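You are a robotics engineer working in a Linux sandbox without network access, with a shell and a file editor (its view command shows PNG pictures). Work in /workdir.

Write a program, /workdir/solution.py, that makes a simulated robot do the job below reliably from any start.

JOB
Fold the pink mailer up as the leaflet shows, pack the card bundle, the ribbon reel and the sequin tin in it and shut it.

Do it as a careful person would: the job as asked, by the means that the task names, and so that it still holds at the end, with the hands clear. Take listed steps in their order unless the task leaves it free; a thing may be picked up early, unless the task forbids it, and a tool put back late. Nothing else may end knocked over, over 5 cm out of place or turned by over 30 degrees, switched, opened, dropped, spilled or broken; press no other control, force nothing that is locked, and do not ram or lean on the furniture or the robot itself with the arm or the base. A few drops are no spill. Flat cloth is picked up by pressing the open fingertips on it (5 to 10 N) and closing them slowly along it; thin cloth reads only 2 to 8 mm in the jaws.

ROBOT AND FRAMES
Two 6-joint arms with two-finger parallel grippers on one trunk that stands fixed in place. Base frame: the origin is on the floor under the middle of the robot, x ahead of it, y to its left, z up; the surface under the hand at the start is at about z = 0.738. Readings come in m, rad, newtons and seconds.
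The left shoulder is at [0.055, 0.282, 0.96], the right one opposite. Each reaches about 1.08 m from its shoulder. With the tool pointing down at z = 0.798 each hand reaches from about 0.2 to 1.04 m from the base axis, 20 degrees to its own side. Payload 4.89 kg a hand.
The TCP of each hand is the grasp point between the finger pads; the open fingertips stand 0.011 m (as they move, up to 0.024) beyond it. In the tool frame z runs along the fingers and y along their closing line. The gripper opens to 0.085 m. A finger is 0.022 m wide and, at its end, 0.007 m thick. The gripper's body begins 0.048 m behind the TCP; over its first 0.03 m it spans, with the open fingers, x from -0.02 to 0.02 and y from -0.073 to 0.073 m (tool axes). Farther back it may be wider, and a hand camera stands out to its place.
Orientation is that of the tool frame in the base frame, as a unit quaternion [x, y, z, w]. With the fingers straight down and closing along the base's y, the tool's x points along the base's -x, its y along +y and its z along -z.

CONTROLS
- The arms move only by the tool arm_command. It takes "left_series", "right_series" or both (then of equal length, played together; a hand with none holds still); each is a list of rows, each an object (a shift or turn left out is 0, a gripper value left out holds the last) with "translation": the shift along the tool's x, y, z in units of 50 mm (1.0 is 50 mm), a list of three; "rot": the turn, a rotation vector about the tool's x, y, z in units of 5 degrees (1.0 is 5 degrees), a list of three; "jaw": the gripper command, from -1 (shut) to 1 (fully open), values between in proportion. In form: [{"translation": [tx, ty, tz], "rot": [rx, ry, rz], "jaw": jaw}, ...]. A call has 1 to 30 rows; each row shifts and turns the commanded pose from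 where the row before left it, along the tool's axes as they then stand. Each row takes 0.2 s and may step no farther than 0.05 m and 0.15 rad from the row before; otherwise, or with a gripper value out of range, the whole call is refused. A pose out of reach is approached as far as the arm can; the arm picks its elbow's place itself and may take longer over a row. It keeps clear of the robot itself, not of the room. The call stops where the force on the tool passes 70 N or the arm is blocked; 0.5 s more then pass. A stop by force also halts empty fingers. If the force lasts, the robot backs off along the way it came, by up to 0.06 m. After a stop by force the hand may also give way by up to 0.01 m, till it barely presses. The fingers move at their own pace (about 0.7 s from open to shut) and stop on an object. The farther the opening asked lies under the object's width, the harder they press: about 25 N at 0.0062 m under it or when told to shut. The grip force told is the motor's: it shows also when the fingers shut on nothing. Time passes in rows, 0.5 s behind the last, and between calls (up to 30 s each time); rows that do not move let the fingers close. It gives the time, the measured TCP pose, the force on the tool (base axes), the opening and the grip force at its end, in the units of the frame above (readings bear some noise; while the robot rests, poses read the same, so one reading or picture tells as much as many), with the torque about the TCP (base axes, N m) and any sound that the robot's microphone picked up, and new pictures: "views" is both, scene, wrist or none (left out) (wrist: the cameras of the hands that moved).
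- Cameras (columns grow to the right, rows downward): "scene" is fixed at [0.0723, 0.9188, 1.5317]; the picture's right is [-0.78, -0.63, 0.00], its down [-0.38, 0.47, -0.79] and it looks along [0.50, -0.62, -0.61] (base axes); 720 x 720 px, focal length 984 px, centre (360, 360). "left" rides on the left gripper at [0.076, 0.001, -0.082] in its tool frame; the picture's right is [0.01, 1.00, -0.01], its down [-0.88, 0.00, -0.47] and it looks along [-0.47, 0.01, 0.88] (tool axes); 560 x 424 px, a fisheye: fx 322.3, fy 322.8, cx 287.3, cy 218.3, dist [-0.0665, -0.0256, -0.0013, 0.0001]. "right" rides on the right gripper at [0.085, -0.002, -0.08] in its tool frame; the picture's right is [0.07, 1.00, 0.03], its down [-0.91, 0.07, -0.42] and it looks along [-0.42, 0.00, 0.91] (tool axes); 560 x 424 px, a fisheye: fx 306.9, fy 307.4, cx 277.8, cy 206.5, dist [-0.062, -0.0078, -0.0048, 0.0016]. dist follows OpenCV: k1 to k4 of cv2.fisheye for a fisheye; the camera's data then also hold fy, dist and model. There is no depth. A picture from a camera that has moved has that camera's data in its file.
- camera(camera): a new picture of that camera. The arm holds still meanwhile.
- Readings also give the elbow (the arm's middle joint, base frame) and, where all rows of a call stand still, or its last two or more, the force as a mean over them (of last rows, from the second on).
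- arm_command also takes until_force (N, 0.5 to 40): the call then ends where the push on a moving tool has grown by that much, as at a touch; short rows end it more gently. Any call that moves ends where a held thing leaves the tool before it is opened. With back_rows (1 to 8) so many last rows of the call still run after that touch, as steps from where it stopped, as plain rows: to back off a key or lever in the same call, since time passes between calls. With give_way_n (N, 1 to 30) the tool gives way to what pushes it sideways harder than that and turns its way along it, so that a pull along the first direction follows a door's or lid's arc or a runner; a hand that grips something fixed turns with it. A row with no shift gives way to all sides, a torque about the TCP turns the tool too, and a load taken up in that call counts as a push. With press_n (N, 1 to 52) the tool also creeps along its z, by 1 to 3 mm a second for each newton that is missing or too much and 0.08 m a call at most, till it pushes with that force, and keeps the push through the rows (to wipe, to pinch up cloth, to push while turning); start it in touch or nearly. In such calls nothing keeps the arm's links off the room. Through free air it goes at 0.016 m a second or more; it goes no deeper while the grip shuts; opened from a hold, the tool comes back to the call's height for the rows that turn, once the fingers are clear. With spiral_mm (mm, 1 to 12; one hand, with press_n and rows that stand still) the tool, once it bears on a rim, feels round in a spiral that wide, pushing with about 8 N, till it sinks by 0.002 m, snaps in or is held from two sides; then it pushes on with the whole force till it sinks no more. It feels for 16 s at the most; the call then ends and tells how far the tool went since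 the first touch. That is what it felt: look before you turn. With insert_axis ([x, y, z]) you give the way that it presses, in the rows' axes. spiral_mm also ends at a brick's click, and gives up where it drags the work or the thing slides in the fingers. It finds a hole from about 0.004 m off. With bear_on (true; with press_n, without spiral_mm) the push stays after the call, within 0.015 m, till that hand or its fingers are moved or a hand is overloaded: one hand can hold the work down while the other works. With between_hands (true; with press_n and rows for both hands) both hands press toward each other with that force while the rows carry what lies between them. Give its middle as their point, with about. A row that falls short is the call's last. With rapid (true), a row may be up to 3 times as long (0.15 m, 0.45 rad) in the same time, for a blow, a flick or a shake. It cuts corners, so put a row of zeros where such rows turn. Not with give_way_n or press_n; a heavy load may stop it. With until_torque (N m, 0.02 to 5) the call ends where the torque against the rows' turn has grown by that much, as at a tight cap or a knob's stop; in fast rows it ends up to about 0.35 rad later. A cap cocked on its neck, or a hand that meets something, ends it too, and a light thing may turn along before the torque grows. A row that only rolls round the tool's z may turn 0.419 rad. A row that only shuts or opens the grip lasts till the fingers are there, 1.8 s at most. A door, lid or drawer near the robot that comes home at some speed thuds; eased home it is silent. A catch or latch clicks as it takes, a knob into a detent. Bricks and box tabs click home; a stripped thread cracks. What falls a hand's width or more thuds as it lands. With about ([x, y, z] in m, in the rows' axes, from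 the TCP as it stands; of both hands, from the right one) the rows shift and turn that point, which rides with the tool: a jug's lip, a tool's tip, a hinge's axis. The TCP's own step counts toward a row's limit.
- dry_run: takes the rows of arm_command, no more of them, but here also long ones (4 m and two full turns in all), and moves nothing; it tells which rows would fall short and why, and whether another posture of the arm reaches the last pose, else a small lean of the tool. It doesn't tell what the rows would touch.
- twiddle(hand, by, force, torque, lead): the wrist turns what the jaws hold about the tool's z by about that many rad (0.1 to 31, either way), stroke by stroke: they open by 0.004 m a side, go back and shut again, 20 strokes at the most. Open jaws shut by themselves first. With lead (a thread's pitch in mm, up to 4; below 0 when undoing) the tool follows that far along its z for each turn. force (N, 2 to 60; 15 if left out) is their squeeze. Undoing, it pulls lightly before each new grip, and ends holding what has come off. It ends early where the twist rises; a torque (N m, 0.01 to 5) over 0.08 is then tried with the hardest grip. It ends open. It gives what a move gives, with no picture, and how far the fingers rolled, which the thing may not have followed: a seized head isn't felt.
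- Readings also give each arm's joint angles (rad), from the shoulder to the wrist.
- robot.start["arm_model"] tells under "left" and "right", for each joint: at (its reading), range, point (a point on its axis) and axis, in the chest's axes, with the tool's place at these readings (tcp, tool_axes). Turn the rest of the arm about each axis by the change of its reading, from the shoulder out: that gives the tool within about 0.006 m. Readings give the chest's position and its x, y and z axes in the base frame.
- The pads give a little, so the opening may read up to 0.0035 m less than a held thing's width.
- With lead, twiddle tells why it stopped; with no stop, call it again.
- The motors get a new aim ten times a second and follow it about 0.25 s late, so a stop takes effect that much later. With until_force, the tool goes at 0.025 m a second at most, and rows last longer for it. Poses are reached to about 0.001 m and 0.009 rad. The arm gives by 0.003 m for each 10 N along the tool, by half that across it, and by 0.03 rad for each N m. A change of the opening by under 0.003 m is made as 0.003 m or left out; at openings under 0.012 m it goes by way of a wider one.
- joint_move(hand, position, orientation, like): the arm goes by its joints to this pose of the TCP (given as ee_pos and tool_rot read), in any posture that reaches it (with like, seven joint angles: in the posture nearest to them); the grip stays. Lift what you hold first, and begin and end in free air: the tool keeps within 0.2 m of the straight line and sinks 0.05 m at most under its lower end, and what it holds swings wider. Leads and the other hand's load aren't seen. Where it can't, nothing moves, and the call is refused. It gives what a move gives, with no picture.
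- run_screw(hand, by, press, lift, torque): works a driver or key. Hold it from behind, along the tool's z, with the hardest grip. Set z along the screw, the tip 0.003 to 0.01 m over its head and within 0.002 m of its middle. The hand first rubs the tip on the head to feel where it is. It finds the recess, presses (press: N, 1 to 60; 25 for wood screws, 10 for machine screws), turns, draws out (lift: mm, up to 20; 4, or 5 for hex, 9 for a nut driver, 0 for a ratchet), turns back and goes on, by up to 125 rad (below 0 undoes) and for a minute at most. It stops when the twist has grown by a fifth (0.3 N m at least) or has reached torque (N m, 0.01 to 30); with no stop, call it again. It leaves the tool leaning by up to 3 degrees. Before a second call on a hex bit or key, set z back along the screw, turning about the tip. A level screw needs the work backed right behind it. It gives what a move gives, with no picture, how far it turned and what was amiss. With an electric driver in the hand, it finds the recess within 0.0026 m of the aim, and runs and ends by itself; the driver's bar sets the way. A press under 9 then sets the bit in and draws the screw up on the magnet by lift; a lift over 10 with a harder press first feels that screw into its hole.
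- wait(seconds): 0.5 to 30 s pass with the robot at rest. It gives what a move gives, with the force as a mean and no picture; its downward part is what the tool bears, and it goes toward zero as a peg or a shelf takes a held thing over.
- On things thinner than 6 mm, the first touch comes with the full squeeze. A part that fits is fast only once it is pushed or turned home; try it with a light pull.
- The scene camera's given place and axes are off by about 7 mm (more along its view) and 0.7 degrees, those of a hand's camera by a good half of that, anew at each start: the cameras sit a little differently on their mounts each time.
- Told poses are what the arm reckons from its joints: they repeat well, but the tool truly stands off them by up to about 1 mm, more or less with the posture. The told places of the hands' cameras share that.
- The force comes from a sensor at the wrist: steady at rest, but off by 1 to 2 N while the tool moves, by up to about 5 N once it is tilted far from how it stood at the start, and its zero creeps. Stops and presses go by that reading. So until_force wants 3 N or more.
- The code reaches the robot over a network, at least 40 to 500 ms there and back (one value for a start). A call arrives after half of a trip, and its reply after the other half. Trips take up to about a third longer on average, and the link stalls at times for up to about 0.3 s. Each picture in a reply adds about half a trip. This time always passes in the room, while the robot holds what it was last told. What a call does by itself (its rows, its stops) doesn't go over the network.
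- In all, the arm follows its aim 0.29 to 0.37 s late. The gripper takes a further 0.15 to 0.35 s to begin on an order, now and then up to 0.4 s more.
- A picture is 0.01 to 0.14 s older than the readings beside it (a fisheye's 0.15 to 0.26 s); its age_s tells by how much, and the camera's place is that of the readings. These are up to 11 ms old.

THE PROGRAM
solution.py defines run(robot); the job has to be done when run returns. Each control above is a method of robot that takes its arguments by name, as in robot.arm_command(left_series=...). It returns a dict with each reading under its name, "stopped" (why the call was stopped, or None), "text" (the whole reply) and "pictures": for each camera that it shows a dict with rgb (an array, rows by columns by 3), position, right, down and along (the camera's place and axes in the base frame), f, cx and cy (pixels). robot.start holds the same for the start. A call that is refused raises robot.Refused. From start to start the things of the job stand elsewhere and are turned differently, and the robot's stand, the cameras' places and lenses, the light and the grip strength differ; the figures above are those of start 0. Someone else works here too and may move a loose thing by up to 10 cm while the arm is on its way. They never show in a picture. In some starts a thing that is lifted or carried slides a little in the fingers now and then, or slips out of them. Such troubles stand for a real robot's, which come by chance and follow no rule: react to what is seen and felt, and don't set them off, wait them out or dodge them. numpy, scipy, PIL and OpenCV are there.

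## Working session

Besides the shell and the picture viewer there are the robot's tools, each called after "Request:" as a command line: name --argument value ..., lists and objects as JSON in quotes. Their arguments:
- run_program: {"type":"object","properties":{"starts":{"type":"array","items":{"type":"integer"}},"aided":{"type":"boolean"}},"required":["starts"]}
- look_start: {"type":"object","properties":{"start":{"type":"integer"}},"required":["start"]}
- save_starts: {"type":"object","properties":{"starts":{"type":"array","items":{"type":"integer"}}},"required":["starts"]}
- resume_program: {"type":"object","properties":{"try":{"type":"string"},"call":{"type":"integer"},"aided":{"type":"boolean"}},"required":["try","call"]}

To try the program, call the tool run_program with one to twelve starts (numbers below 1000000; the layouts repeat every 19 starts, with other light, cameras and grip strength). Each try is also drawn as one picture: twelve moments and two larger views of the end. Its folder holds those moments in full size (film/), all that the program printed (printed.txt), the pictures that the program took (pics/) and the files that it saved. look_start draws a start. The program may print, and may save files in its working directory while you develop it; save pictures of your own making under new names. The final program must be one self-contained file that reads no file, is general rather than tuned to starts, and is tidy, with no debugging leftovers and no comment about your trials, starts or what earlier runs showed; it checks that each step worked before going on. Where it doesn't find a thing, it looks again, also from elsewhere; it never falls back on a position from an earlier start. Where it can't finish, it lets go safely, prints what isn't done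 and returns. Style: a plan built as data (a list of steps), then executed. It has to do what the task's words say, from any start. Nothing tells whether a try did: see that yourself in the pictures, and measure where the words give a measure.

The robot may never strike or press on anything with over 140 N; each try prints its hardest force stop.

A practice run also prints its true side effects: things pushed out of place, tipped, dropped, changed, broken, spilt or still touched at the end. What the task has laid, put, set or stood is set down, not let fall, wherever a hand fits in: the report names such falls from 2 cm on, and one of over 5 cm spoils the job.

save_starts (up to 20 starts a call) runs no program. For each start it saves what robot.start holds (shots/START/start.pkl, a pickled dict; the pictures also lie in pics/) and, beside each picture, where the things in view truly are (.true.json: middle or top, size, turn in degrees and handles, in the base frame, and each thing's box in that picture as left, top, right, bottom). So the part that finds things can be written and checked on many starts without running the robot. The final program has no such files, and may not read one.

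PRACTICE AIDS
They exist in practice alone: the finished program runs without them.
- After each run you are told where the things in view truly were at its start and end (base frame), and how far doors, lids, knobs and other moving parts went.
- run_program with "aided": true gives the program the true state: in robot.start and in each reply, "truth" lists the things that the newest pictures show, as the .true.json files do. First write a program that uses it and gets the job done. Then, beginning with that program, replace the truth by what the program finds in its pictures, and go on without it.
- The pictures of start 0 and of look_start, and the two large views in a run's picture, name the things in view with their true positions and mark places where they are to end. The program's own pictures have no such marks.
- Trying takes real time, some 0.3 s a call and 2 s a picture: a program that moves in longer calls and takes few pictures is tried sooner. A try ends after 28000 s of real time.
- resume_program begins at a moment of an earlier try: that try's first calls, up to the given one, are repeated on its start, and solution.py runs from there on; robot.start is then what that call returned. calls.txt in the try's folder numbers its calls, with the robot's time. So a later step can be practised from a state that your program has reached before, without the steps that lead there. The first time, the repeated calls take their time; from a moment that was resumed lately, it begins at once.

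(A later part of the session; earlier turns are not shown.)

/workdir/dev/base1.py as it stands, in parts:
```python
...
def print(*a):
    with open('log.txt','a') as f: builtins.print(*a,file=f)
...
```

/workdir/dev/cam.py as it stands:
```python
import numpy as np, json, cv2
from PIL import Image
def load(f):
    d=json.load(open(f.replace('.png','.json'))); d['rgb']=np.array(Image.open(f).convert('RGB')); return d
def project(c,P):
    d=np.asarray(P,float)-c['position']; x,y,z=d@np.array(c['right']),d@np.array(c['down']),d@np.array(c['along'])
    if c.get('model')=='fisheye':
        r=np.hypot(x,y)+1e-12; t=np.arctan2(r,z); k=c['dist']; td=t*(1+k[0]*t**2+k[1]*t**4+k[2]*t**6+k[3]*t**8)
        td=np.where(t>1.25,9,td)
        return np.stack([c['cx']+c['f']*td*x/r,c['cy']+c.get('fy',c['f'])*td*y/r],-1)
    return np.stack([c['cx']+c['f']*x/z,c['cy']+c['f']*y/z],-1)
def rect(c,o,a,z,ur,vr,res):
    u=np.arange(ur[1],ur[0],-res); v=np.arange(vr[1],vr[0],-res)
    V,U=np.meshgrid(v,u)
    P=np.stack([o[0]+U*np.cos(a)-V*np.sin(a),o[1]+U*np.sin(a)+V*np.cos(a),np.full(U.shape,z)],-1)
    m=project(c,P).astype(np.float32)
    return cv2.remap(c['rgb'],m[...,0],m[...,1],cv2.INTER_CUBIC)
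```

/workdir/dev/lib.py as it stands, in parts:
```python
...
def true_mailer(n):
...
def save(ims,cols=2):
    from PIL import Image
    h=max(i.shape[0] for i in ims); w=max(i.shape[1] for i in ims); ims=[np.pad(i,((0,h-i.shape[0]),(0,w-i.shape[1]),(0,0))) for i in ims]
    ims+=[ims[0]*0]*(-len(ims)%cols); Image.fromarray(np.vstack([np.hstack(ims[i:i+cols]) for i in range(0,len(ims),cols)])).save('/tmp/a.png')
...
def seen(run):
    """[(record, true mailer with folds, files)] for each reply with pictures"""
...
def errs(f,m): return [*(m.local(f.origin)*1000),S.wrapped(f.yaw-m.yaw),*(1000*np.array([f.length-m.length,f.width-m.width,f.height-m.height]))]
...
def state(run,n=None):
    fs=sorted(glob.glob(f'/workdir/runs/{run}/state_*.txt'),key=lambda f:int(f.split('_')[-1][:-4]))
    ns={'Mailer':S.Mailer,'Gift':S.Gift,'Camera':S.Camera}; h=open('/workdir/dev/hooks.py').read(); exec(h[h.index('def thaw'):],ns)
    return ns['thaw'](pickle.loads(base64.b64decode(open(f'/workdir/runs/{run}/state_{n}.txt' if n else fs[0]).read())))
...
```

Request:
run_program --starts '[43,44,45,46,47,48,49,50]' --aided true

```text
start 43: the program ran to its end; ended at 877 s after 264 calls; force stops 0; side effects: none; picture: runs/053_start43/film.png
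truly, at the start (base frame, m): pink mailer middle [0.68, 0.247, 0.749], turned -62.0 degrees; card bundle middle [0.692, -0.067, 0.762], turned -132.0 degrees; pink mailer inside top [0.684, 0.249, 0.75], turned -62.0 degrees; ribbon reel middle [0.711, -0.169, 0.761], turned -129.0 degrees; sequin tin middle [0.747, -0.246, 0.762], turned 8.0 degrees; pink mailer left back ear middle [0.707, 0.401, 0.749], turned to 0.0 degrees (shut 90.0, open 0.0); gift board middle [0.715, -0.138, 0.75], turned 12.0 degrees; pink mailer left outer wall middle [0.616, 0.368, 0.749], turned to -0.0 degrees (shut 90.0, open 0.0); pink mailer left lid wing middle [0.796, 0.44, 0.749], turned to 0.0 degrees (shut 90.0, open 0.0); pink mailer back wall middle [0.766, 0.292, 0.749], turned to -0.0 degrees (shut 90.0, open 0.0); pink mailer left wall top middle [0.597, 0.403, 0.749], turned to 0.0 degrees (shut 90.0, open 0.0); pink mailer left inner wall middle [0.578, 0.438, 0.749], turned to 0.0 degrees (shut 90.0, open 0.0); pink mailer lid middle [0.85, 0.337, 0.749], turned to -0.0 degrees (shut 90.0, open 0.0); pink mailer left front ear middle [0.537, 0.311, 0.749], turned to -0.0 degrees (shut 90.0, open 0.0); pink mailer front wall middle [0.594, 0.201, 0.749], turned to 0.0 degrees (shut 90.0, open 0.0); spray bottle middle [0.979, -0.277, 0.882], turned 144.0 degrees
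truly, at the end (base frame, m): pink mailer middle [0.687, 0.284, 0.749], turned -77.0 degrees; sequin tin middle [0.661, 0.314, 0.759], turned 3.0 degrees; pink mailer right lid wing middle [0.701, 0.2, 0.833], turned to 96.5 degrees (shut 90.0, open 0.0); pink mailer right wall top middle [0.709, 0.19, 0.822], turned to 93.2 degrees (shut 90.0, open 0.0); pink mailer left lid wing middle [0.663, 0.367, 0.833], turned to 96.2 degrees (shut 90.0, open 0.0); pink mailer left wall top middle [0.666, 0.379, 0.822], turned to 92.9 degrees (shut 90.0, open 0.0); pink mailer tuck flap middle [0.62, 0.269, 0.874], turned to 58.3 degrees (shut 90.0, open 0.0); pink mailer lid middle [0.697, 0.287, 0.855], turned to 54.9 degrees (shut 90.0, open 0.0); pink mailer right outer wall middle [0.71, 0.186, 0.786], turned to 89.7 degrees (shut 90.0, open 0.0); pink mailer left outer wall middle [0.665, 0.382, 0.786], turned to 89.7 degrees (shut 90.0, open 0.0); pink mailer front wall middle [0.629, 0.271, 0.785], turned to 90.8 degrees (shut 90.0, open 0.0); gift board middle [0.715, -0.138, 0.75], turned 12.0 degrees
truly, parts that move: pink mailer left back ear turns from 90 (shut) to 0 (open) degrees: 0 at the start, -1.4 to 151.9 on the way, 89.5 at the end; pink mailer left outer wall turns from 90 (shut) to 0 (open) degrees: -0 at the start, -0 to 94.8 on the way, 89.7 at the end; pink mailer left lid wing turns from 90 (shut) to 0 (open) degrees: 0 at the start, -0.6 to 163.4 on the way, 96.2 at the end; pink mailer back wall turns from 90 (shut) to 0 (open) degrees: -0 at the start, -0 to 135.5 on the way, 91 at the end; pink mailer left wall top turns from 90 (shut) to 0 (open) degrees: 0 at the start, 0 to 99.6 on the way, 92.9 at the end; pink mailer left inner wall turns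 from 90 (shut) to 0 (open) degrees: 0 at the start, 0 to 107.8 on the way, 86.5 at the end; pink mailer lid turns from 90 (shut) to 0 (open) degrees: -0 at the start, -8.5 to 87.1 on the way, 54.9 at the end; pink mailer left front ear turns from 90 (shut) to 0 (open) degrees: -0 at the start, -0 to 148.5 on the way, 89.6 at the end
Could not shut the lid: the lid panel stands at only 56 degrees
Could not shut the lid: the lid panel stands at only 57 degrees
Could not shut the lid: the lid panel stands at only 57 degrees
Could not shut the lid: the lid panel stands at only 57 degrees

start 44: the program ran to its end; ended at 742 s after 250 calls; force stops 0; side effects: none; picture: runs/053_start44/film.png
truly, at the start (base frame, m): pink mailer middle [0.759, 0.197, 0.736], turned -49.0 degrees; card bundle middle [0.807, -0.258, 0.75], turned 98.0 degrees; pink mailer inside top [0.762, 0.2, 0.737], turned -49.0 degrees; ribbon reel middle [0.798, -0.156, 0.749], turned 10.0 degrees; sequin tin middle [0.792, -0.072, 0.749], turned 93.0 degrees; pink mailer left front ear middle [0.604, 0.227, 0.736], turned to -0.0 degrees (shut 90.0, open 0.0); pink mailer left inner wall middle [0.617, 0.362, 0.736], turned to 0.0 degrees (shut 90.0, open 0.0); pink mailer left wall top middle [0.643, 0.332, 0.736], turned to 0.0 degrees (shut 90.0, open 0.0); pink mailer left outer wall middle [0.67, 0.301, 0.736], turned to 0.0 degrees (shut 90.0, open 0.0); pink mailer front wall middle [0.684, 0.132, 0.736], turned to 0.0 degrees (shut 90.0, open 0.0); pink mailer left back ear middle [0.753, 0.355, 0.736], turned to 0.0 degrees (shut 90.0, open 0.0); gift board middle [0.806, -0.187, 0.738], turned -169.0 degrees
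truly, at the end (base frame, m): pink mailer middle [0.731, 0.274, 0.736], turned -88.0 degrees; card bundle middle [0.807, -0.258, 0.75], turned 98.0 degrees; pink mailer inside top [0.735, 0.274, 0.737], turned -88.0 degrees; ribbon reel middle [0.798, -0.156, 0.749], turned 10.0 degrees; sequin tin middle [0.792, -0.072, 0.749], turned 93.0 degrees; pink mailer right lid wing middle [0.834, 0.161, 0.867], turned to -0.0 degrees (shut 90.0, open 0.0); pink mailer left lid wing middle [0.828, 0.393, 0.867], turned to -1.1 degrees (shut 90.0, open 0.0); pink mailer right inner wall middle [0.735, 0.11, 0.793], turned to 64.5 degrees (shut 90.0, open 0.0); pink mailer tuck flap middle [0.858, 0.278, 0.957], turned to -0.0 degrees (shut 90.0, open 0.0); pink mailer left front ear middle [0.681, 0.373, 0.779], turned to 80.6 degrees (shut 90.0, open 0.0); pink mailer right front ear middle [0.687, 0.177, 0.779], turned to 89.1 degrees (shut 90.0, open 0.0); pink mailer lid middle [0.831, 0.277, 0.866], turned to -1.2 degrees (shut 90.0, open 0.0); pink mailer right back ear middle [0.779, 0.178, 0.778], turned to 86.8 degrees (shut 90.0, open 0.0); pink mailer left inner wall middle [0.725, 0.489, 0.76], turned to 0.8 degrees (shut 90.0, open 0.0); pink mailer left back ear middle [0.773, 0.374, 0.778], turned to 83.5 degrees (shut 90.0, open 0.0); pink mailer right wall top middle [0.736, 0.1, 0.756], turned to 32.0 degrees (shut 90.0, open 0.0)
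truly, parts that move: pink mailer left front ear turns from 90 (shut) to 0 (open) degrees: -0 at the start, -0 to 149.2 on the way, 80.6 at the end; pink mailer left inner wall turns from 90 (shut) to 0 (open) degrees: 0 at the start, -0.1 to 6.7 on the way, 0.8 at the end; pink mailer left wall top turns from 90 (shut) to 0 (open) degrees: 0 at the start, -0.2 to 7.6 on the way, 0.7 at the end; pink mailer left outer wall turns from 90 (shut) to 0 (open) degrees: 0 at the start, -1.9 to 96.2 on the way, 11.1 at the end; pink mailer front wall turns from 90 (shut) to 0 (open) degrees: 0 at the start, 0 to 123.1 on the way, 91.7 at the end; pink mailer left back ear turns from 90 (shut) to 0 (open) degrees: 0 at the start, -1.3 to 154 on the way, 83.5 at the end; pink mailer right front ear turns from 90 (shut) to 0 (open) degrees: -0 at the start, -0 to 156.2 on the way, 89.1 at the end; pink mailer right outer wall turns from 90 (shut) to 0 (open) degrees: 0 at the start, 0 to 95.1 on the way, 13.3 at the end
Could not raise the left side wall: the outer panel stands at only -0 degrees
Could not roll the right side wall over: the side wall's tabs did not click home
Could not roll the right side wall over: the side wall's tabs did not click home
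Could not roll the right side wall over: the side wall's tabs did not click home
Could not roll the right side wall over: the side wall's tabs did not click home

start 45: the program ran to its end; ended at 586 s after 202 calls; force stops 0; side effects: none; picture: runs/053_start45/film.png
truly, at the start (base frame, m): pink mailer middle [0.572, 0.375, 0.747], turned -79.0 degrees; card bundle middle [0.802, 0.029, 0.759], turned 18.0 degrees; pink mailer inside top [0.576, 0.375, 0.748], turned -79.0 degrees; ribbon reel middle [0.878, 0.078, 0.76], turned 160.0 degrees; sequin tin middle [0.944, 0.097, 0.759], turned 147.0 degrees; pink mailer front wall middle [0.478, 0.357, 0.747], turned to 0.0 degrees (shut 90.0, open 0.0); pink mailer left front ear middle [0.455, 0.484, 0.747], turned to -0.0 degrees (shut 90.0, open 0.0); pink mailer left outer wall middle [0.546, 0.511, 0.747], turned to 0.0 degrees (shut 90.0, open 0.0); pink mailer left wall top middle [0.539, 0.548, 0.747], turned to 0.0 degrees (shut 90.0, open 0.0); pink mailer right front ear middle [0.503, 0.23, 0.747], turned to -0.0 degrees (shut 90.0, open 0.0); pink mailer back wall middle [0.666, 0.392, 0.747], turned to -0.0 degrees (shut 90.0, open 0.0); pink mailer left inner wall middle [0.532, 0.584, 0.747], turned to 0.0 degrees (shut 90.0, open 0.0); pink mailer left back ear middle [0.641, 0.519, 0.747], turned to 0.0 degrees (shut 90.0, open 0.0); pink mailer right outer wall middle [0.598, 0.238, 0.747], turned to 0.0 degrees (shut 90.0, open 0.0); pink mailer right wall top middle [0.605, 0.201, 0.747], turned to 0.0 degrees (shut 90.0, open 0.0); pink mailer right back ear middle [0.689, 0.265, 0.747], turned to 0.0 degrees (shut 90.0, open 0.0)
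truly, at the end (base frame, m): pink mailer middle [0.654, 0.307, 0.747], turned -79.0 degrees; card bundle middle [0.667, 0.273, 0.756], turned 11.0 degrees; pink mailer inside top [0.658, 0.308, 0.748], turned -79.0 degrees; ribbon reel middle [0.678, 0.36, 0.757], turned 148.0 degrees; sequin tin middle [0.944, 0.097, 0.759], turned 147.0 degrees; pink mailer left lid wing middle [0.695, 0.437, 0.875], turned to -0.6 degrees (shut 90.0, open 0.0); pink mailer right lid wing middle [0.74, 0.203, 0.875], turned to -0.0 degrees (shut 90.0, open 0.0); pink mailer tuck flap middle [0.719, 0.32, 0.966], turned to -0.0 degrees (shut 90.0, open 0.0); pink mailer right wall top middle [0.673, 0.207, 0.815], turned to 92.5 degrees (shut 90.0, open 0.0); pink mailer left wall top middle [0.634, 0.407, 0.815], turned to 93.0 degrees (shut 90.0, open 0.0); pink mailer lid middle [0.717, 0.32, 0.875], turned to -1.0 degrees (shut 90.0, open 0.0); pink mailer right outer wall middle [0.674, 0.204, 0.781], turned to 89.6 degrees (shut 90.0, open 0.0); pink mailer left outer wall middle [0.634, 0.411, 0.781], turned to 89.6 degrees (shut 90.0, open 0.0); pink mailer right inner wall middle [0.672, 0.211, 0.781], turned to 86.9 degrees (shut 90.0, open 0.0); pink mailer left inner wall middle [0.635, 0.404, 0.781], turned to 86.4 degrees (shut 90.0, open 0.0); pink mailer front wall middle [0.593, 0.296, 0.781], turned to 89.5 degrees (shut 90.0, open 0.0)
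truly, parts that move: pink mailer front wall turns from 90 (shut) to 0 (open) degrees: 0 at the start, 0 to 132.9 on the way, 89.5 at the end; pink mailer left front ear turns from 90 (shut) to 0 (open) degrees: -0 at the start, -0 to 152.1 on the way, 89.5 at the end; pink mailer left outer wall turns from 90 (shut) to 0 (open) degrees: 0 at the start, 0 to 95.5 on the way, 89.6 at the end; pink mailer left wall top turns from 90 (shut) to 0 (open) degrees: 0 at the start, 0 to 99.5 on the way, 93 at the end; pink mailer right front ear turns from 90 (shut) to 0 (open) degrees: -0 at the start, -0 to 156.2 on the way, 89.5 at the end; pink mailer back wall turns from 90 (shut) to 0 (open) degrees: -0 at the start, -0 to 135.2 on the way, 89.4 at the end; pink mailer left inner wall turns from 90 (shut) to 0 (open) degrees: 0 at the start, 0 to 109 on the way, 86.4 at the end; pink mailer left back ear turns from 90 (shut) to 0 (open) degrees: 0 at the start, -1.3 to 155.4 on the way, 89.6 at the end
Could not pack the card bundle: stopped in row 7 (right hand): the held thing left the tool; the commanded pose is now the measured one
Could not pack the sequin tin: the fingers did not get down beside the sequin tin
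Could not pack the sequin tin: the fingers did not get down beside the sequin tin
Could not pack the sequin tin: the fingers did not get down beside the sequin tin
Could not pack the sequin tin: the fingers did not get down beside the sequin tin

start 46: the program ran to its end; ended at 668 s after 219 calls; force stops 0; side effects: none; picture: runs/053_start46/film.png
truly, at the start (base frame, m): pink mailer middle [0.469, 0.07, 0.74], turned -79.0 degrees; card bundle middle [0.516, -0.324, 0.753], turned -117.0 degrees; pink mailer inside top [0.473, 0.071, 0.742], turned -79.0 degrees; ribbon reel middle [0.424, -0.329, 0.754], turned 4.0 degrees; sequin tin middle [0.338, -0.295, 0.754], turned -88.0 degrees; pink mailer back wall middle [0.562, 0.087, 0.74], turned to -0.0 degrees (shut 90.0, open 0.0); pink mailer lid middle [0.653, 0.105, 0.74], turned to -0.0 degrees (shut 90.0, open 0.0); pink mailer right back ear middle [0.583, -0.031, 0.74], turned to 0.0 degrees (shut 90.0, open 0.0); pink mailer right lid wing middle [0.674, -0.007, 0.74], turned to 0.0 degrees (shut 90.0, open 0.0); pink mailer tuck flap middle [0.74, 0.121, 0.74], turned to -0.0 degrees (shut 90.0, open 0.0); pink mailer right outer wall middle [0.494, -0.061, 0.74], turned to -0.0 degrees (shut 90.0, open 0.0); pink mailer left lid wing middle [0.632, 0.216, 0.74], turned to 0.0 degrees (shut 90.0, open 0.0); pink mailer left back ear middle [0.538, 0.205, 0.74], turned to 0.0 degrees (shut 90.0, open 0.0); pink mailer right wall top middle [0.501, -0.1, 0.74], turned to 0.0 degrees (shut 90.0, open 0.0); succulent middle [0.654, -0.473, 0.787], turned 73.0 degrees; pink mailer left outer wall middle [0.444, 0.201, 0.74], turned to -0.0 degrees (shut 90.0, open 0.0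)
truly, at the end (base frame, m): pink mailer right wall top middle [0.558, -0.019, 0.813], turned to 93.0 degrees (shut 90.0, open 0.0); pink mailer left wall top middle [0.516, 0.164, 0.813], turned to 93.4 degrees (shut 90.0, open 0.0); pink mailer right lid wing middle [0.557, -0.008, 0.783], turned to 96.6 degrees (shut 90.0, open 0.0); pink mailer right outer wall middle [0.559, -0.022, 0.777], turned to 89.6 degrees (shut 90.0, open 0.0); pink mailer right inner wall middle [0.557, -0.015, 0.777], turned to 86.4 degrees (shut 90.0, open 0.0); pink mailer left lid wing middle [0.519, 0.154, 0.783], turned to 95.6 degrees (shut 90.0, open 0.0); pink mailer left outer wall middle [0.515, 0.167, 0.777], turned to 89.6 degrees (shut 90.0, open 0.0); pink mailer left inner wall middle [0.516, 0.161, 0.777], turned to 86.0 degrees (shut 90.0, open 0.0); pink mailer lid middle [0.537, 0.073, 0.811], turned to 91.3 degrees (shut 90.0, open 0.0); pink mailer front wall middle [0.48, 0.059, 0.776], turned to 89.3 degrees (shut 90.0, open 0.0); pink mailer back wall middle [0.593, 0.086, 0.777], turned to 91.0 degrees (shut 90.0, open 0.0); gift board middle [0.449, -0.323, 0.742], turned -95.0 degrees; mug middle [0.806, -0.366, 0.788], turned -77.0 degrees
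truly, parts that move: pink mailer back wall turns from 90 (shut) to 0 (open) degrees: -0 at the start, -0 to 134.4 on the way, 91 at the end; pink mailer lid turns from 90 (shut) to 0 (open) degrees: -0 at the start, -7.7 to 91.3 on the way, 91.3 at the end; pink mailer right back ear turns from 90 (shut) to 0 (open) degrees: 0 at the start, -0.4 to 156.6 on the way, 89.5 at the end; pink mailer right lid wing turns from 90 (shut) to 0 (open) degrees: 0 at the start, -0.3 to 164.4 on the way, 96.6 at the end; pink mailer tuck flap turns from 90 (shut) to 0 (open) degrees: -0 at the start, -0 to 113.3 on the way, 88.4 at the end; pink mailer right outer wall turns from 90 (shut) to 0 (open) degrees: -0 at the start, -0 to 95.6 on the way, 89.6 at the end; pink mailer left lid wing turns from 90 (shut) to 0 (open) degrees: 0 at the start, -0.9 to 162.6 on the way, 95.6 at the end; pink mailer left back ear turns from 90 (shut) to 0 (open) degrees: 0 at the start, -0.4 to 152.8 on the way, 89.5 at the end

start 47: the program ran to its end; ended at 386 s after 141 calls; force stops 0; side effects: none; picture: runs/053_start47/film.png
truly, at the start (base frame, m): pink mailer middle [0.516, 0.183, 0.75], turned -123.0 degrees; card bundle middle [0.715, -0.134, 0.764], turned -173.0 degrees; pink mailer inside top [0.52, 0.181, 0.752], turned -123.0 degrees; ribbon reel middle [0.633, -0.157, 0.763], turned -31.0 degrees; sequin tin middle [0.554, -0.205, 0.762], turned 148.0 degrees; spray bottle middle [0.6, -0.451, 0.883], turned -71.0 degrees; mug middle [0.752, -0.367, 0.794], turned 167.0 degrees; pink mailer left outer wall middle [0.592, 0.299, 0.75], turned to -0.0 degrees (shut 90.0, open 0.0); pink mailer left front ear middle [0.509, 0.339, 0.75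], turned to -0.0 degrees (shut 90.0, open 0.0); pink mailer left wall top middle [0.614, 0.331, 0.75], turned to 0.0 degrees (shut 90.0, open 0.0); pink mailer left inner wall middle [0.634, 0.363, 0.75], turned to 0.0 degrees (shut 90.0, open 0.0); pink mailer left back ear middle [0.662, 0.238, 0.75], turned to 0.0 degrees (shut 90.0, open 0.0); pink mailer front wall middle [0.439, 0.234, 0.75], turned to 0.0 degrees (shut 90.0, open 0.0); gift board middle [0.654, -0.173, 0.752], turned -69.0 degrees; pink mailer back wall middle [0.594, 0.132, 0.75], turned to -0.0 degrees (shut 90.0, open 0.0); pink mailer left lid wing middle [0.736, 0.18, 0.75], turned to 0.0 degrees (shut 90.0, open 0.0)
truly, at the end (base frame, m): pink mailer middle [0.572, 0.293, 0.75], turned -90.0 degrees; card bundle middle [0.715, -0.134, 0.764], turned -173.0 degrees; pink mailer inside top [0.576, 0.293, 0.752], turned -90.0 degrees; ribbon reel middle [0.633, -0.157, 0.763], turned -31.0 degrees; sequin tin middle [0.554, -0.205, 0.762], turned 148.0 degrees; pink mailer front wall middle [0.495, 0.293, 0.78], turned to 58.0 degrees (shut 90.0, open 0.0); pink mailer left front ear middle [0.518, 0.395, 0.793], turned to 85.6 degrees (shut 90.0, open 0.0); pink mailer left outer wall middle [0.572, 0.419, 0.777], turned to 49.8 degrees (shut 90.0, open 0.0); pink mailer left wall top middle [0.572, 0.444, 0.807], turned to 1.3 degrees (shut 90.0, open 0.0); pink mailer left inner wall middle [0.573, 0.467, 0.837], turned to 1.3 degrees (shut 90.0, open 0.0); pink mailer right front ear middle [0.518, 0.193, 0.793], turned to 89.1 degrees (shut 90.0, open 0.0); pink mailer left back ear middle [0.623, 0.393, 0.792], turned to 89.1 degrees (shut 90.0, open 0.0); pink mailer back wall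 middle [0.647, 0.293, 0.781], turned to 62.0 degrees (shut 90.0, open 0.0); pink mailer right inner wall middle [0.571, 0.125, 0.841], turned to 1.4 degrees (shut 90.0, open 0.0); pink mailer right outer wall middle [0.572, 0.169, 0.779], turned to 53.7 degrees (shut 90.0, open 0.0); pink mailer right back ear middle [0.623, 0.193, 0.792], turned to 91.1 degrees (shut 90.0, open 0.0)
truly, parts that move: pink mailer left outer wall turns from 90 (shut) to 0 (open) degrees: -0 at the start, -0 to 95.6 on the way, 49.8 at the end; pink mailer left front ear turns from 90 (shut) to 0 (open) degrees: -0 at the start, -0 to 150.4 on the way, 85.6 at the end; pink mailer left wall top turns from 90 (shut) to 0 (open) degrees: 0 at the start, 0 to 7.8 on the way, 1.3 at the end; pink mailer left inner wall turns from 90 (shut) to 0 (open) degrees: 0 at the start, 0 to 6.7 on the way, 1.3 at the end; pink mailer left back ear turns from 90 (shut) to 0 (open) degrees: 0 at the start, -0.7 to 154.2 on the way, 89.1 at the end; pink mailer front wall turns from 90 (shut) to 0 (open) degrees: 0 at the start, 0 to 116.8 on the way, 58 at the end; pink mailer back wall turns from 90 (shut) to 0 (open) degrees: -0 at the start, -0 to 134.7 on the way, 62 at the end; pink mailer left lid wing turns from 90 (shut) to 0 (open) degrees: 0 at the start, 0 to 0 on the way, 0 at the end
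Could not raise the right side wall: the hands cannot get clear
Could not raise the right side wall: the hands cannot get clear
Could not raise the right side wall: the hands cannot get clear
Could not raise the right side wall: the hands cannot get clear

start 48: the program ran to its end; ended at 584 s after 202 calls; force stops 0; side effects: none; picture: runs/053_start48/film.png
truly, at the start (base frame, m): pink mailer middle [0.436, 0.124, 0.751], turned -139.0 degrees; card bundle middle [0.562, -0.266, 0.764], turned -124.0 degrees; pink mailer inside top [0.439, 0.121, 0.753], turned -139.0 degrees; ribbon reel middle [0.472, -0.284, 0.763], turned -80.0 degrees; sequin tin middle [0.416, -0.243, 0.764], turned 75.0 degrees; gift board middle [0.496, -0.262, 0.753], turned -94.0 degrees; mug middle [0.527, -0.47, 0.8], turned -4.0 degrees; pink mailer left back ear middle [0.586, 0.139, 0.751], turned to 0.0 degrees (shut 90.0, open 0.0); pink mailer left lid wing middle [0.637, 0.065, 0.751], turned to 0.0 degrees (shut 90.0, open 0.0); pink mailer left outer wall middle [0.537, 0.211, 0.751], turned to -0.0 degrees (shut 90.0, open 0.0); pink mailer left wall top middle [0.563, 0.234, 0.751], turned to 0.0 degrees (shut 90.0, open 0.0); pink mailer left inner wall middle [0.59, 0.257, 0.751], turned to 0.0 degrees (shut 90.0, open 0.0); pink mailer back wall middle [0.495, 0.057, 0.751], turned to -0.0 degrees (shut 90.0, open 0.0); pink mailer lid middle [0.552, -0.009, 0.751], turned to -0.0 degrees (shut 90.0, open 0.0); pink mailer right lid wing middle [0.466, -0.083, 0.751], turned to 0.0 degrees (shut 90.0, open 0.0); pink mailer tuck flap middle [0.606, -0.072, 0.751], turned to -0.0 degrees (shut 90.0, open 0.0)
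truly, at the end (base frame, m): pink mailer middle [0.567, 0.145, 0.751], turned -73.0 degrees; card bundle middle [0.585, 0.123, 0.761], turned -164.0 degrees; pink mailer inside top [0.57, 0.146, 0.753], turned -73.0 degrees; ribbon reel middle [0.577, 0.198, 0.761], turned -67.0 degrees; sequin tin middle [0.416, -0.243, 0.764], turned 75.0 degrees; pink mailer right lid wing middle [0.654, 0.053, 0.87], turned to 0.1 degrees (shut 90.0, open 0.0); pink mailer left lid wing middle [0.589, 0.269, 0.87], turned to -0.6 degrees (shut 90.0, open 0.0); pink mailer tuck flap middle [0.621, 0.161, 0.954], turned to 0.0 degrees (shut 90.0, open 0.0); pink mailer right wall top middle [0.595, 0.051, 0.815], turned to 91.4 degrees (shut 90.0, open 0.0); pink mailer left wall top middle [0.539, 0.238, 0.815], turned to 93.6 degrees (shut 90.0, open 0.0); pink mailer lid middle [0.621, 0.161, 0.87], turned to 0.2 degrees (shut 90.0, open 0.0); pink mailer right outer wall middle [0.596, 0.048, 0.783], turned to 89.6 degrees (shut 90.0, open 0.0); pink mailer left outer wall middle [0.538, 0.242, 0.783], turned to 89.6 degrees (shut 90.0, open 0.0); pink mailer right inner wall middle [0.594, 0.055, 0.784], turned to 88.0 degrees (shut 90.0, open 0.0); pink mailer left inner wall middle [0.54, 0.235, 0.783], turned to 85.8 degrees (shut 90.0, open 0.0); pink mailer front wall middle [0.512, 0.128, 0.783], turned to 89.5 degrees (shut 90.0, open 0.0)
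truly, parts that move: pink mailer left back ear turns from 90 (shut) to 0 (open) degrees: 0 at the start, -0.6 to 155.9 on the way, 89.5 at the end; pink mailer left lid wing turns from 90 (shut) to 0 (open) degrees: 0 at the start, -0.7 to 0 on the way, -0.6 at the end; pink mailer left outer wall turns from 90 (shut) to 0 (open) degrees: -0 at the start, -0 to 95.3 on the way, 89.6 at the end; pink mailer left wall top turns from 90 (shut) to 0 (open) degrees: 0 at the start, 0 to 99.4 on the way, 93.6 at the end; pink mailer left inner wall turns from 90 (shut) to 0 (open) degrees: 0 at the start, 0 to 103.7 on the way, 85.8 at the end; pink mailer back wall turns from 90 (shut) to 0 (open) degrees: -0 at the start, -0 to 134.6 on the way, 89.9 at the end; pink mailer lid turns from 90 (shut) to 0 (open) degrees: -0 at the start, -5.4 to 9.1 on the way, 0.2 at the end; pink mailer right lid wing turns from 90 (shut) to 0 (open) degrees: 0 at the start, -1 to 8.8 on the way, 0.1 at the end
Could not pack the ribbon reel: a pose was out of reach
Could not pack the ribbon reel: the mailer has been moved
Could not pack the ribbon reel: the fingers did not get down beside the ribbon reel
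Could not pack the ribbon reel: the fingers did not get down beside the ribbon reel

start 49: the program ran to its end; ended at 701 s after 219 calls; force stops 0; side effects: none; picture: runs/053_start49/film.png
truly, at the start (base frame, m): pink mailer middle [0.531, 0.099, 0.748], turned -157.0 degrees; card bundle middle [0.615, -0.301, 0.761], turned 137.0 degrees; pink mailer inside top [0.533, 0.095, 0.75], turned -157.0 degrees; ribbon reel middle [0.518, -0.309, 0.762], turned 140.0 degrees; sequin tin middle [0.455, -0.292, 0.761], turned -78.0 degrees; spray bottle middle [0.774, -0.518, 0.882], turned 46.0 degrees; succulent middle [0.611, -0.535, 0.797], turned 69.0 degrees; gift board middle [0.539, -0.309, 0.75], turned -85.0 degrees; pink mailer left outer wall middle [0.661, 0.153, 0.748], turned to 0.0 degrees (shut 90.0, open 0.0); pink mailer left front ear middle [0.613, 0.241, 0.748], turned to -0.0 degrees (shut 90.0, open 0.0); pink mailer left wall top middle [0.697, 0.168, 0.748], turned to 0.0 degrees (shut 90.0, open 0.0); pink mailer left inner wall middle [0.732, 0.183, 0.748], turned to 0.0 degrees (shut 90.0, open 0.0); pink mailer left back ear middle [0.689, 0.058, 0.748], turned to 0.0 degrees (shut 90.0, open 0.0); pink mailer front wall middle [0.493, 0.192, 0.748], turned to 0.0 degrees (shut 90.0, open 0.0); pink mailer back wall middle [0.57, 0.006, 0.748], turned to -0.0 degrees (shut 90.0, open 0.0); pink mailer tuck flap middle [0.644, -0.172, 0.748], turned to -0.0 degrees (shut 90.0, open 0.0)
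truly, at the end (base frame, m): pink mailer right wall top middle [0.533, 0.072, 0.819], turned to 92.5 degrees (shut 90.0, open 0.0); pink mailer left wall top middle [0.543, 0.275, 0.819], turned to 93.6 degrees (shut 90.0, open 0.0); pink mailer right lid wing middle [0.534, 0.083, 0.791], turned to 96.8 degrees (shut 90.0, open 0.0); pink mailer right outer wall middle [0.533, 0.068, 0.784], turned to 89.6 degrees (shut 90.0, open 0.0); pink mailer right inner wall middle [0.533, 0.075, 0.784], turned to 86.9 degrees (shut 90.0, open 0.0); pink mailer left lid wing middle [0.544, 0.263, 0.791], turned to 98.0 degrees (shut 90.0, open 0.0); pink mailer left outer wall middle [0.544, 0.278, 0.784], turned to 89.6 degrees (shut 90.0, open 0.0); pink mailer left front ear middle [0.507, 0.276, 0.783], turned to 89.6 degrees (shut 90.0, open 0.0); pink mailer left inner wall middle [0.543, 0.271, 0.784], turned to 85.8 degrees (shut 90.0, open 0.0); pink mailer lid middle [0.538, 0.173, 0.817], turned to 91.0 degrees (shut 90.0, open 0.0); pink mailer front wall middle [0.473, 0.176, 0.784], turned to 89.3 degrees (shut 90.0, open 0.0); pink mailer tuck flap middle [0.476, 0.176, 0.783], turned to 88.6 degrees (shut 90.0, open 0.0); pink mailer back wall middle [0.602, 0.17, 0.784], turned to 91.0 degrees (shut 90.0, open 0.0); gift board middle [0.539, -0.309, 0.75], turned -85.0 degrees
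truly, parts that move: pink mailer left outer wall turns from 90 (shut) to 0 (open) degrees: 0 at the start, 0 to 95.3 on the way, 89.6 at the end; pink mailer left front ear turns from 90 (shut) to 0 (open) degrees: -0 at the start, -0 to 150.9 on the way, 89.6 at the end; pink mailer left wall top turns from 90 (shut) to 0 (open) degrees: 0 at the start, 0 to 99.3 on the way, 93.6 at the end; pink mailer left inner wall turns from 90 (shut) to 0 (open) degrees: 0 at the start, 0 to 110.1 on the way, 85.8 at the end; pink mailer left back ear turns from 90 (shut) to 0 (open) degrees: 0 at the start, -1.2 to 154.3 on the way, 89.6 at the end; pink mailer front wall turns from 90 (shut) to 0 (open) degrees: 0 at the start, 0 to 133.1 on the way, 89.3 at the end; pink mailer back wall turns from 90 (shut) to 0 (open) degrees: -0 at the start, -0 to 135.1 on the way, 91 at the end; pink mailer tuck flap turns from 90 (shut) to 0 (open) degrees: -0 at the start, -0 to 112.4 on the way, 88.6 at the end

start 50: the program ran to its end; ended at 718 s after 241 calls; force stops 0; side effects: none; picture: runs/053_start50/film.png
truly, at the start (base frame, m): pink mailer middle [0.573, 0.204, 0.737], turned -77.0 degrees; card bundle middle [0.732, -0.002, 0.75], turned 84.0 degrees; pink mailer inside top [0.577, 0.205, 0.739], turned -77.0 degrees; ribbon reel middle [0.771, -0.108, 0.75], turned 51.0 degrees; sequin tin middle [0.8, -0.171, 0.751], turned 123.0 degrees; pink mailer front wall middle [0.482, 0.183, 0.737], turned to 0.0 degrees (shut 90.0, open 0.0); succulent middle [0.697, -0.344, 0.788], turned -59.0 degrees; pink mailer left front ear middle [0.454, 0.308, 0.737], turned to -0.0 degrees (shut 90.0, open 0.0); pink mailer left outer wall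 middle [0.542, 0.339, 0.737], turned to -0.0 degrees (shut 90.0, open 0.0); pink mailer back wall middle [0.664, 0.225, 0.737], turned to -0.0 degrees (shut 90.0, open 0.0); pink mailer right front ear middle [0.512, 0.058, 0.737], turned to -0.0 degrees (shut 90.0, open 0.0); pink mailer left wall top middle [0.533, 0.375, 0.737], turned to 0.0 degrees (shut 90.0, open 0.0); pink mailer right outer wall middle [0.605, 0.068, 0.737], turned to -0.0 degrees (shut 90.0, open 0.0); pink mailer left back ear middle [0.634, 0.35, 0.737], turned to 0.0 degrees (shut 90.0, open 0.0); pink mailer left inner wall middle [0.525, 0.411, 0.737], turned to 0.0 degrees (shut 90.0, open 0.0); pink mailer right wall top middle [0.613, 0.032, 0.737], turned to 0.0 degrees (shut 90.0, open 0.0)
truly, at the end (base frame, m): pink mailer right wall top middle [0.584, 0.109, 0.805], turned to 92.2 degrees (shut 90.0, open 0.0); pink mailer left wall top middle [0.569, 0.312, 0.805], turned to 93.7 degrees (shut 90.0, open 0.0); pink mailer right lid wing middle [0.585, 0.12, 0.778], turned to 97.1 degrees (shut 90.0, open 0.0); pink mailer right outer wall middle [0.585, 0.105, 0.771], turned to 89.6 degrees (shut 90.0, open 0.0); pink mailer right inner wall middle [0.584, 0.113, 0.771], turned to 87.2 degrees (shut 90.0, open 0.0); pink mailer left lid wing middle [0.571, 0.302, 0.778], turned to 94.9 degrees (shut 90.0, open 0.0); pink mailer left outer wall middle [0.568, 0.316, 0.771], turned to 89.6 degrees (shut 90.0, open 0.0); pink mailer left inner wall middle [0.569, 0.309, 0.771], turned to 85.7 degrees (shut 90.0, open 0.0); pink mailer lid middle [0.577, 0.211, 0.803], turned to 91.2 degrees (shut 90.0, open 0.0); pink mailer front wall middle [0.516, 0.206, 0.771], turned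 to 89.3 degrees (shut 90.0, open 0.0); pink mailer tuck flap middle [0.519, 0.206, 0.77], turned to 88.5 degrees (shut 90.0, open 0.0); pink mailer back wall middle [0.635, 0.215, 0.771], turned to 91.1 degrees (shut 90.0, open 0.0); gift board middle [0.759, -0.086, 0.739], turned 14.0 degrees
truly, parts that move: pink mailer front wall turns from 90 (shut) to 0 (open) degrees: 0 at the start, 0 to 130.5 on the way, 89.3 at the end; pink mailer left front ear turns from 90 (shut) to 0 (open) degrees: -0 at the start, -0 to 151.7 on the way, 89.5 at the end; pink mailer left outer wall turns from 90 (shut) to 0 (open) degrees: -0 at the start, -0 to 94.6 on the way, 89.6 at the end; pink mailer back wall turns from 90 (shut) to 0 (open) degrees: -0 at the start, -0 to 135.1 on the way, 91.1 at the end; pink mailer right front ear turns from 90 (shut) to 0 (open) degrees: -0 at the start, -0 to 155.9 on the way, 89.5 at the end; pink mailer left wall top turns from 90 (shut) to 0 (open) degrees: 0 at the start, 0 to 99.3 on the way, 93.7 at the end; pink mailer right outer wall turns from 90 (shut) to 0 (open) degrees: -0 at the start, -0 to 95.7 on the way, 89.6 at the end; pink mailer left back ear turns from 90 (shut) to 0 (open) degrees: 0 at the start, -1.2 to 155 on the way, 89.5 at the end
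Could not raise the front wall: the front panel stands at only -0 degrees
Could not raise the front wall: the front panel stands at only 0 degrees
```

```bash
cd /workdir && dev/r
```

```text
# 053_start43 (L5)  GAVE UP t=877 real=1272 call=264 lid=55 tuck=58 |box(1,-1,2) y-0 t0 card[1, -41, 12]t0 ribb[25, 44, 11]t0 sequ[-17, 34, 12]t0
FAILED shut_lid() call=220 the lid panel stands at only 56 degrees
FAILED shut_lid() call=234 the lid panel stands at only 57 degrees
FAILED shut_lid() call=250 the lid panel stands at only 57 degrees
FAILED shut_lid() call=264 the lid panel stands at only 57 degrees
# 053_start44 (L6)  GAVE UP t=742 real=1074 call=250 F=72 B=74 lid=-1 Lfe=81 Lbe=84 Lo=11 Lw=-1 Ro=13 Rt=32 Ri=64 |box(2,-1,1) y1 t0 
FAILED raise_side_wall(1,) call=94 the outer panel stands at only -0 degrees
FAILED roll_side_wall(-1,) call=148 the side wall's tabs did not click home
FAILED roll_side_wall(-1,) call=184 the side wall's tabs did not click home
FAILED roll_side_wall(-1,) call=217 the side wall's tabs did not click home
FAILED roll_side_wall(-1,) call=250 the side wall's tabs did not click home
# 053_start45 (L7)  GAVE UP t=585 real=814 call=202 |box(-0,0,1) y0 t0 card[6, -36, 10]t0 ribb[33, 48, 11]t0
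FAILED pack('card bundle',) call=148 stopped in row 7 (right hand): the held thing left the tool; the commanded pose is now the measured 
FAILED pack('sequin tin',) call=178 the fingers did not get down beside the sequin tin
FAILED pack('sequin tin',) call=186 the fingers did not get down beside the sequin tin
FAILED pack('sequin tin',) call=194 the fingers did not get down beside the sequin tin
FAILED pack('sequin tin',) call=202 the fingers did not get down beside the sequin tin
# 053_start46 (L8)  DONE t=668 real=976 call=219 lid=91 tuck=88 |box(1,0,1) y-0 t0 card[8, -35, 11]t0 ribb[30, 42, 12]t0 sequ[-21, 34, 12]t0
# 053_start47 (L9)  GAVE UP t=386 real=604 call=141 F=58 B=62 Lo=50 Lt=1 Li=1 Ro=54 Rt=1 Ri=1 |box(1,1,1) y-0 t0 
FAILED raise_side_wall(-1,) call=105 the hands cannot get clear
FAILED raise_side_wall(-1,) call=117 the hands cannot get clear
FAILED raise_side_wall(-1,) call=129 the hands cannot get clear
FAILED raise_side_wall(-1,) call=141 the hands cannot get clear
# 053_start48 (L10)  GAVE UP t=584 real=836 call=202 |box(-1,1,0) y0 t0 card[10, -26, 10]t0 ribb[23, 48, 10]t0
FAILED pack('ribbon reel',) call=168 a pose was out of reach
FAILED pack('ribbon reel',) call=186 the mailer has been moved
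FAILED pack('ribbon reel',) call=194 the fingers did not get down beside the ribbon reel
FAILED pack('ribbon reel',) call=202 the fingers did not get down beside the ribbon reel
# 053_start49 (L11)  DONE t=700 real=1048 call=219 lid=91 tuck=89 Lw=98 |box(1,0,0) y-0 t0 card[4, -37, 10]t0 ribb[36, 47, 11]t0 sequ[-10, 37, 10]t0
# 053_start50 (L12)  DONE t=718 real=1049 call=241 lid=91 tuck=88 |box(1,-0,1) y-0 t0 card[9, -37, 11]t0 ribb[32, 50, 11]t0 sequ[-21, 37, 12]t0
FAILED raise_front_wall() call=43 the front panel stands at only -0 degrees
FAILED raise_front_wall() call=56 the front panel stands at only 0 degrees
```

```bash
cd /workdir; dev/l 43 | sed -n '/== shut_lid/,/FAILED/p' | head -17 | cut -c1-170; dev/l 44 | sed -n '/== raise_side_wall 1/,/FAILED/p' | head -12 | cut -c1-170;  dev/l 44 | sed -n '/== roll_side_wall -1/,/FAILED/p' | head -24 | cut -c1-170; dev/l 47 '^10[345] '| cut -c1-250
```

```text
== shut_lid t=700 call=206 F=89 B=90 lid=2 tuck=48 Lfe=90 Lbe=90 Lo=90 Lt=93 Li=86 Lw=96 Rfe=90 Rbe=90 Ro=90 Rt=93 Ri=86 Rw=97 |box(0,-1,2) y1 t0 card[4, -38, 12]t0 ribb[
207 approach:2 r o50.0; 
208 approach:6 r o50.0; 
209 hold_rim:5 r F(-3,-1,24) e(-0,0,-10) o52.4; 
210 approach:2 l o54.4; [r F(-4,-1,28)] 
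211 approach:6 l o54.4; 
212 shut_lid:23 l F(-1,1,4) o54.7; lid=12 tuck=98
213 shut_lid:24 l F(-1,0,2) o54.7; lid=46
214 shut_lid:25 l F(-3,2,2) o55.3; lid=62 tuck=113
215 shut_lid:26 l F(-1,1,4) o55.9; tuck=111
216 shut_lid:27 l F(-0,1,3) o70.0; lid=83 tuck=64
217 shut_lid:28 l F(0,1,4) e(1,-1,15) o70.4; F=91 lid=86 tuck=52 touch
218 shut_lid:29 l F(1,1,4) e(-2,0,1) o70.4; r F(-3,-1,29) o53.6; 
219 shut_lid:30 l o69.5; lid=74 tuck=59
220 withdraw:7 l e(3,-0,-2) o85.2; r e(-1,3,-16) o85.2; lid=54
  seen 149 lid=56/54 tuck flap=58/60
FAILED shut_lid() call=220 the lid panel stands at only 56 degrees
== raise_side_wall 1 t=275 call=84 F=58 B=57 Lfe=86 Lbe=89 Rfe=89 Rbe=89 |box(0,1,1) y-0 t0 
85 approach:2 l e(-0,-2,-1); r o39.5; 
86 approach:6 l F(3,-2,2); r o39.5; B=61 |box(23,2,1) y1 t0
87 pinch:2 r F(0,1,6) e(1,0,4) o5.6; F=48 |box(17,-0,1) y-0 t0
88 raise_side_w:12 r o3.2; F=57 Ro=3 |box(9,-2,6) y-0 t3
89 raise_side_w:13 l F(2,-1,0); Lo=-2
90 raise_side_w:14 l; r F(-5,-2,14) e(-1,-0,7) o3.8; F=54 Lo=0 Ro=0 |box(11,-1,1) y-1 t0
91 raise_side_w:16 l F(2,-1,1); r F(-5,-2,14) e(-1,-0,7) o3.8; 
92 raise_side_w:17 l F(2,-2,1); [r F(-5,-2,14)] 
93 raise_side_w:18 r e(-1,-1,7) o30.1; F=57 |box(9,-0,1) y-1 t0
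94 withdraw:7 l o85.1; r o85.1; 
  seen 629 left outer wall=-0/0
== roll_side_wall -1 t=357 call=114 F=59 B=61 Lfe=86 Lbe=89 Lo=50 Lt=1 Li=1 Rfe=89 Rbe=89 Ro=50 Rt=1 Ri=1 |box(0,0,1) y0 t0 
115 approach:2 l o84.7; 
116 approach:6 l o84.7; 
117 square_walls:4 l F(0,1,6) e(1,-0,-16) o87.1; F=63 B=64
118 square_walls:6 l F(-0,-1,9) e(0,-0,-31) o77.3; F=83 B=85
119 square_walls:6 l F(0,1,9) e(0,-0,-31) o77.3; 
120 square_walls:6 l F(0,1,10) e(0,-0,-31) o77.3; 
121 square_walls:6 l F(0,1,11) e(0,-0,-31) o77.7; 
122 square_walls:7 l F(1,0,14) e(1,0,-36) o87.8; B=82
123 square_walls:14 l F(0,1,7) e(-0,-0,-4) o86.4; F=82
124 square_walls:14 l F(0,1,6) e(-1,-1,-4) o84.0; 
125 square_walls:14 l F(0,1,6) e(-1,-1,-4) o84.0; 
126 roll_side_wa:12 [l F(1,0,7)] r F(-2,0,-2) o58.1; 
127 roll_side_wa:13 r F(-1,0,2) o58.4; Rfe=97 Rbe=97 Ro=91 Rt=64 Ri=14
128 roll_side_wa:14 r F(-0,2,2) o41.3; Rfe=92 Rbe=92 Ri=90
129 roll_side_wa:17 r F(-1,2,10) e(0,-0,5) o9.1; Rfe=90 Rbe=90 Rt=62 Ri=118
130 roll_side_wa:18 r F(-2,-1,23) e(1,-0,13) o9.1; 
131 roll_side_wa:21 r o25.5; Rt=57 Ri=115
132 roll_side_wa:17 r e(-1,-0,-2) o9.1; Rt=59 Ri=120
133 roll_side_wa:18 r F(-6,-4,22) e(0,-0,12) o9.1; Rt=61 Ri=119
134 roll_side_wa:21 r o25.5; Ro=90 Rt=58 Ri=113
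135 roll_side_wa:17 r o9.1; Rt=60 Ri=120
136 roll_side_wa:18 r F(-6,-5,23) e(1,-0,12) o9.1; 
137 roll_side_wa:21 r o25.5; Ri=112
/workdir/runs/053_start47
103 withdraw:7 l e(-94,-129,-206) o30.0; r F(1,2,-2) e(22,-118,-121);  left hand out of reach, approached as far as the arm can: row 2 (row 2: the arm would meet the robot's body; short by 0.017 m and 
104 withdraw:7 l e(-94,-129,-205) o30.0; r F(0,2,-3) e(22,-134,-89);  left hand out of reach, approached as far as the arm can: row 1 (row 1: the arm would meet the robot's body; short by 0.041 m and 
105 withdraw:7 l e(-94,-129,-205) o30.0; r e(22,-141,-64); Rbe=91 left hand out of reach, approached as far as the arm can: row 1 (row 1: the arm would meet the robot's body; short by 0.038 m and 
```

```bash
cd /workdir && cat > dev/v <<'E'
#!/usr/bin/env python3
"""v run:n[cams] ... : montage of the pictures of these calls"""
import sys,re; sys.path.insert(0,'/workdir/dev')
from lib import *
ims=[]
for a in sys.argv[1:]:
    run,*ns=a.split(':'); run=sorted(glob.glob('/workdir/runs/'+(run+'*' if '_' in run else '*_start'+run)))[-1].split('/')[-1]; R={r['n']:f for r,m,f in seen(run)}
    for x in ns:
        n,c=re.match(r'(\d+)(\w*)',x).groups()
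        for f in R[int(n)]:
            if f.split('_')[-1][0] in (c or 'lrs'): im=cam.load(f)['rgb']; ims.append(cv2.resize(im,None,fx=360/im.shape[0],fy=360/im.shape[0],interpolation=cv2.INTER_AREA))
save(ims,min(3,len(ims)))
E
chmod +x dev/v; dev/v 43:206:220 44:115l:85lr; dev/l 43 'inhand|^== (pack|fold|shut)|lower_gift' | sed -E 's/ (F|B|[LR](fe|be|o|t|i|w))=(8[6-9]|9[0-7])//g' | head -18| cut -c1-170; python3 - <<'E'
import sys; sys.path.insert(0,'/workdir/dev')
import shutil; shutil.copy('/tmp/a.png','/tmp/b.png')
from lib import *
for n in range(19):
    m=true_mailer(n); print(n,np.round(1000*np.array([m.length,m.width,m.height])).astype(int),end='; ')
print()
for r in sorted(glob.glob('runs/05[23]*')):
    m=state(r[5:])['mailer']; t=true_mailer(int(r.split('start')[1])%19); print(r[-2:],np.round(errs(m,t)[-3:],1),end=' ')
E
```

```text
/workdir/runs/053_start43
== fold_ears 1 t=164 call=43 F=69 B=70 Lbe=-1 Rbe=-1 |box(-1,-1,2) y0 t0 
== fold_ears -1 t=214 call=60 F=59 B=60 Lfe=85 Rbe=-1 |box(0,-1,2) y0 t0 
== pack card bundle t=486 call=145 |box(-1,-1,2) y0 t0 
  inhand [ 2.  0. 19.] 16
152 lower_gift:4 r F(-1,-1,2) e(1,-0,14) o55.3;  touch
153 lower_gift:7 r o55.3; 
== pack ribbon reel t=526 call=156 |box(0,-1,2) y0 t0 card[4, -35, 12]t0
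  inhand [ 0.  0. 21.] 16
163 lower_gift:4 r e(1,1,15) o52.9;  touch
164 lower_gift:7 r o52.9; 
== pack sequin tin t=564 call=167 |box(0,-1,2) y0 t0 card[4, -35, 12]t0 ribb[31, 45, 11]t0
  inhand [-1. -0. 17.] 16
174 lower_gift:4 r e(1,-1,12) o45.2;  touch
175 lower_gift:7 r o45.2; 
== fold_wing 1 t=602 call=178 |box(-0,-1,2) y0 t0 card[4, -38, 12]t0 ribb[31, 45, 11]t0 sequ[-19, 33, 12]t0
== fold_wing -1 t=631 call=186 |box(-1,-1,2) y1 t0 card[4, -39, 12]t0 ribb[31, 45, 11]t0 sequ[-18, 33, 12]t0
== fold_tuck t=661 call=194 |box(-0,-0,2) y1 t0 card[4, -38, 12]t0 ribb[31, 46, 11]t0 sequ[-19, 33, 12]t0
0 [203 128  63]; 1 [187 126  63]; 2 [193 123  75]; 3 [184 125  66]; 4 [182 120  64]; 5 [200 120  74]; 6 [198 124  76]; 7 [210 123  69]; 8 [194 116  73]; 9 [206 116  71]; 10 [202 113  64]; 11 [209 129  72]; 12 [210 119  68]; 13 [197 118  73]; 14 [188 125  69]; 15 [202 124  71]; 16 [190 117  69]; 17 [211 128  71]; 18 [185 120  72]; 
39 [ 0.6 -0.  -0.1] 40 [ 0.9  0.2 -0.1] 41 [ 0.5  0.2 -0.6] 42 [ 1.4  0.  -0.1] 43 [ 0.6  0.5 -0.4] 44 [ 0.6  0.5 -0.4] 45 [ 1.1  0.8 -0.3] 46 [ 1.   0.1 -0.3] 47 [ 0.7 -0.  -0.7] 48 [ 1.   0.9 -0.3] 49 [ 1.5  0.3 -0.6] 50 [ 0.4  0.1 -0.8] 
```

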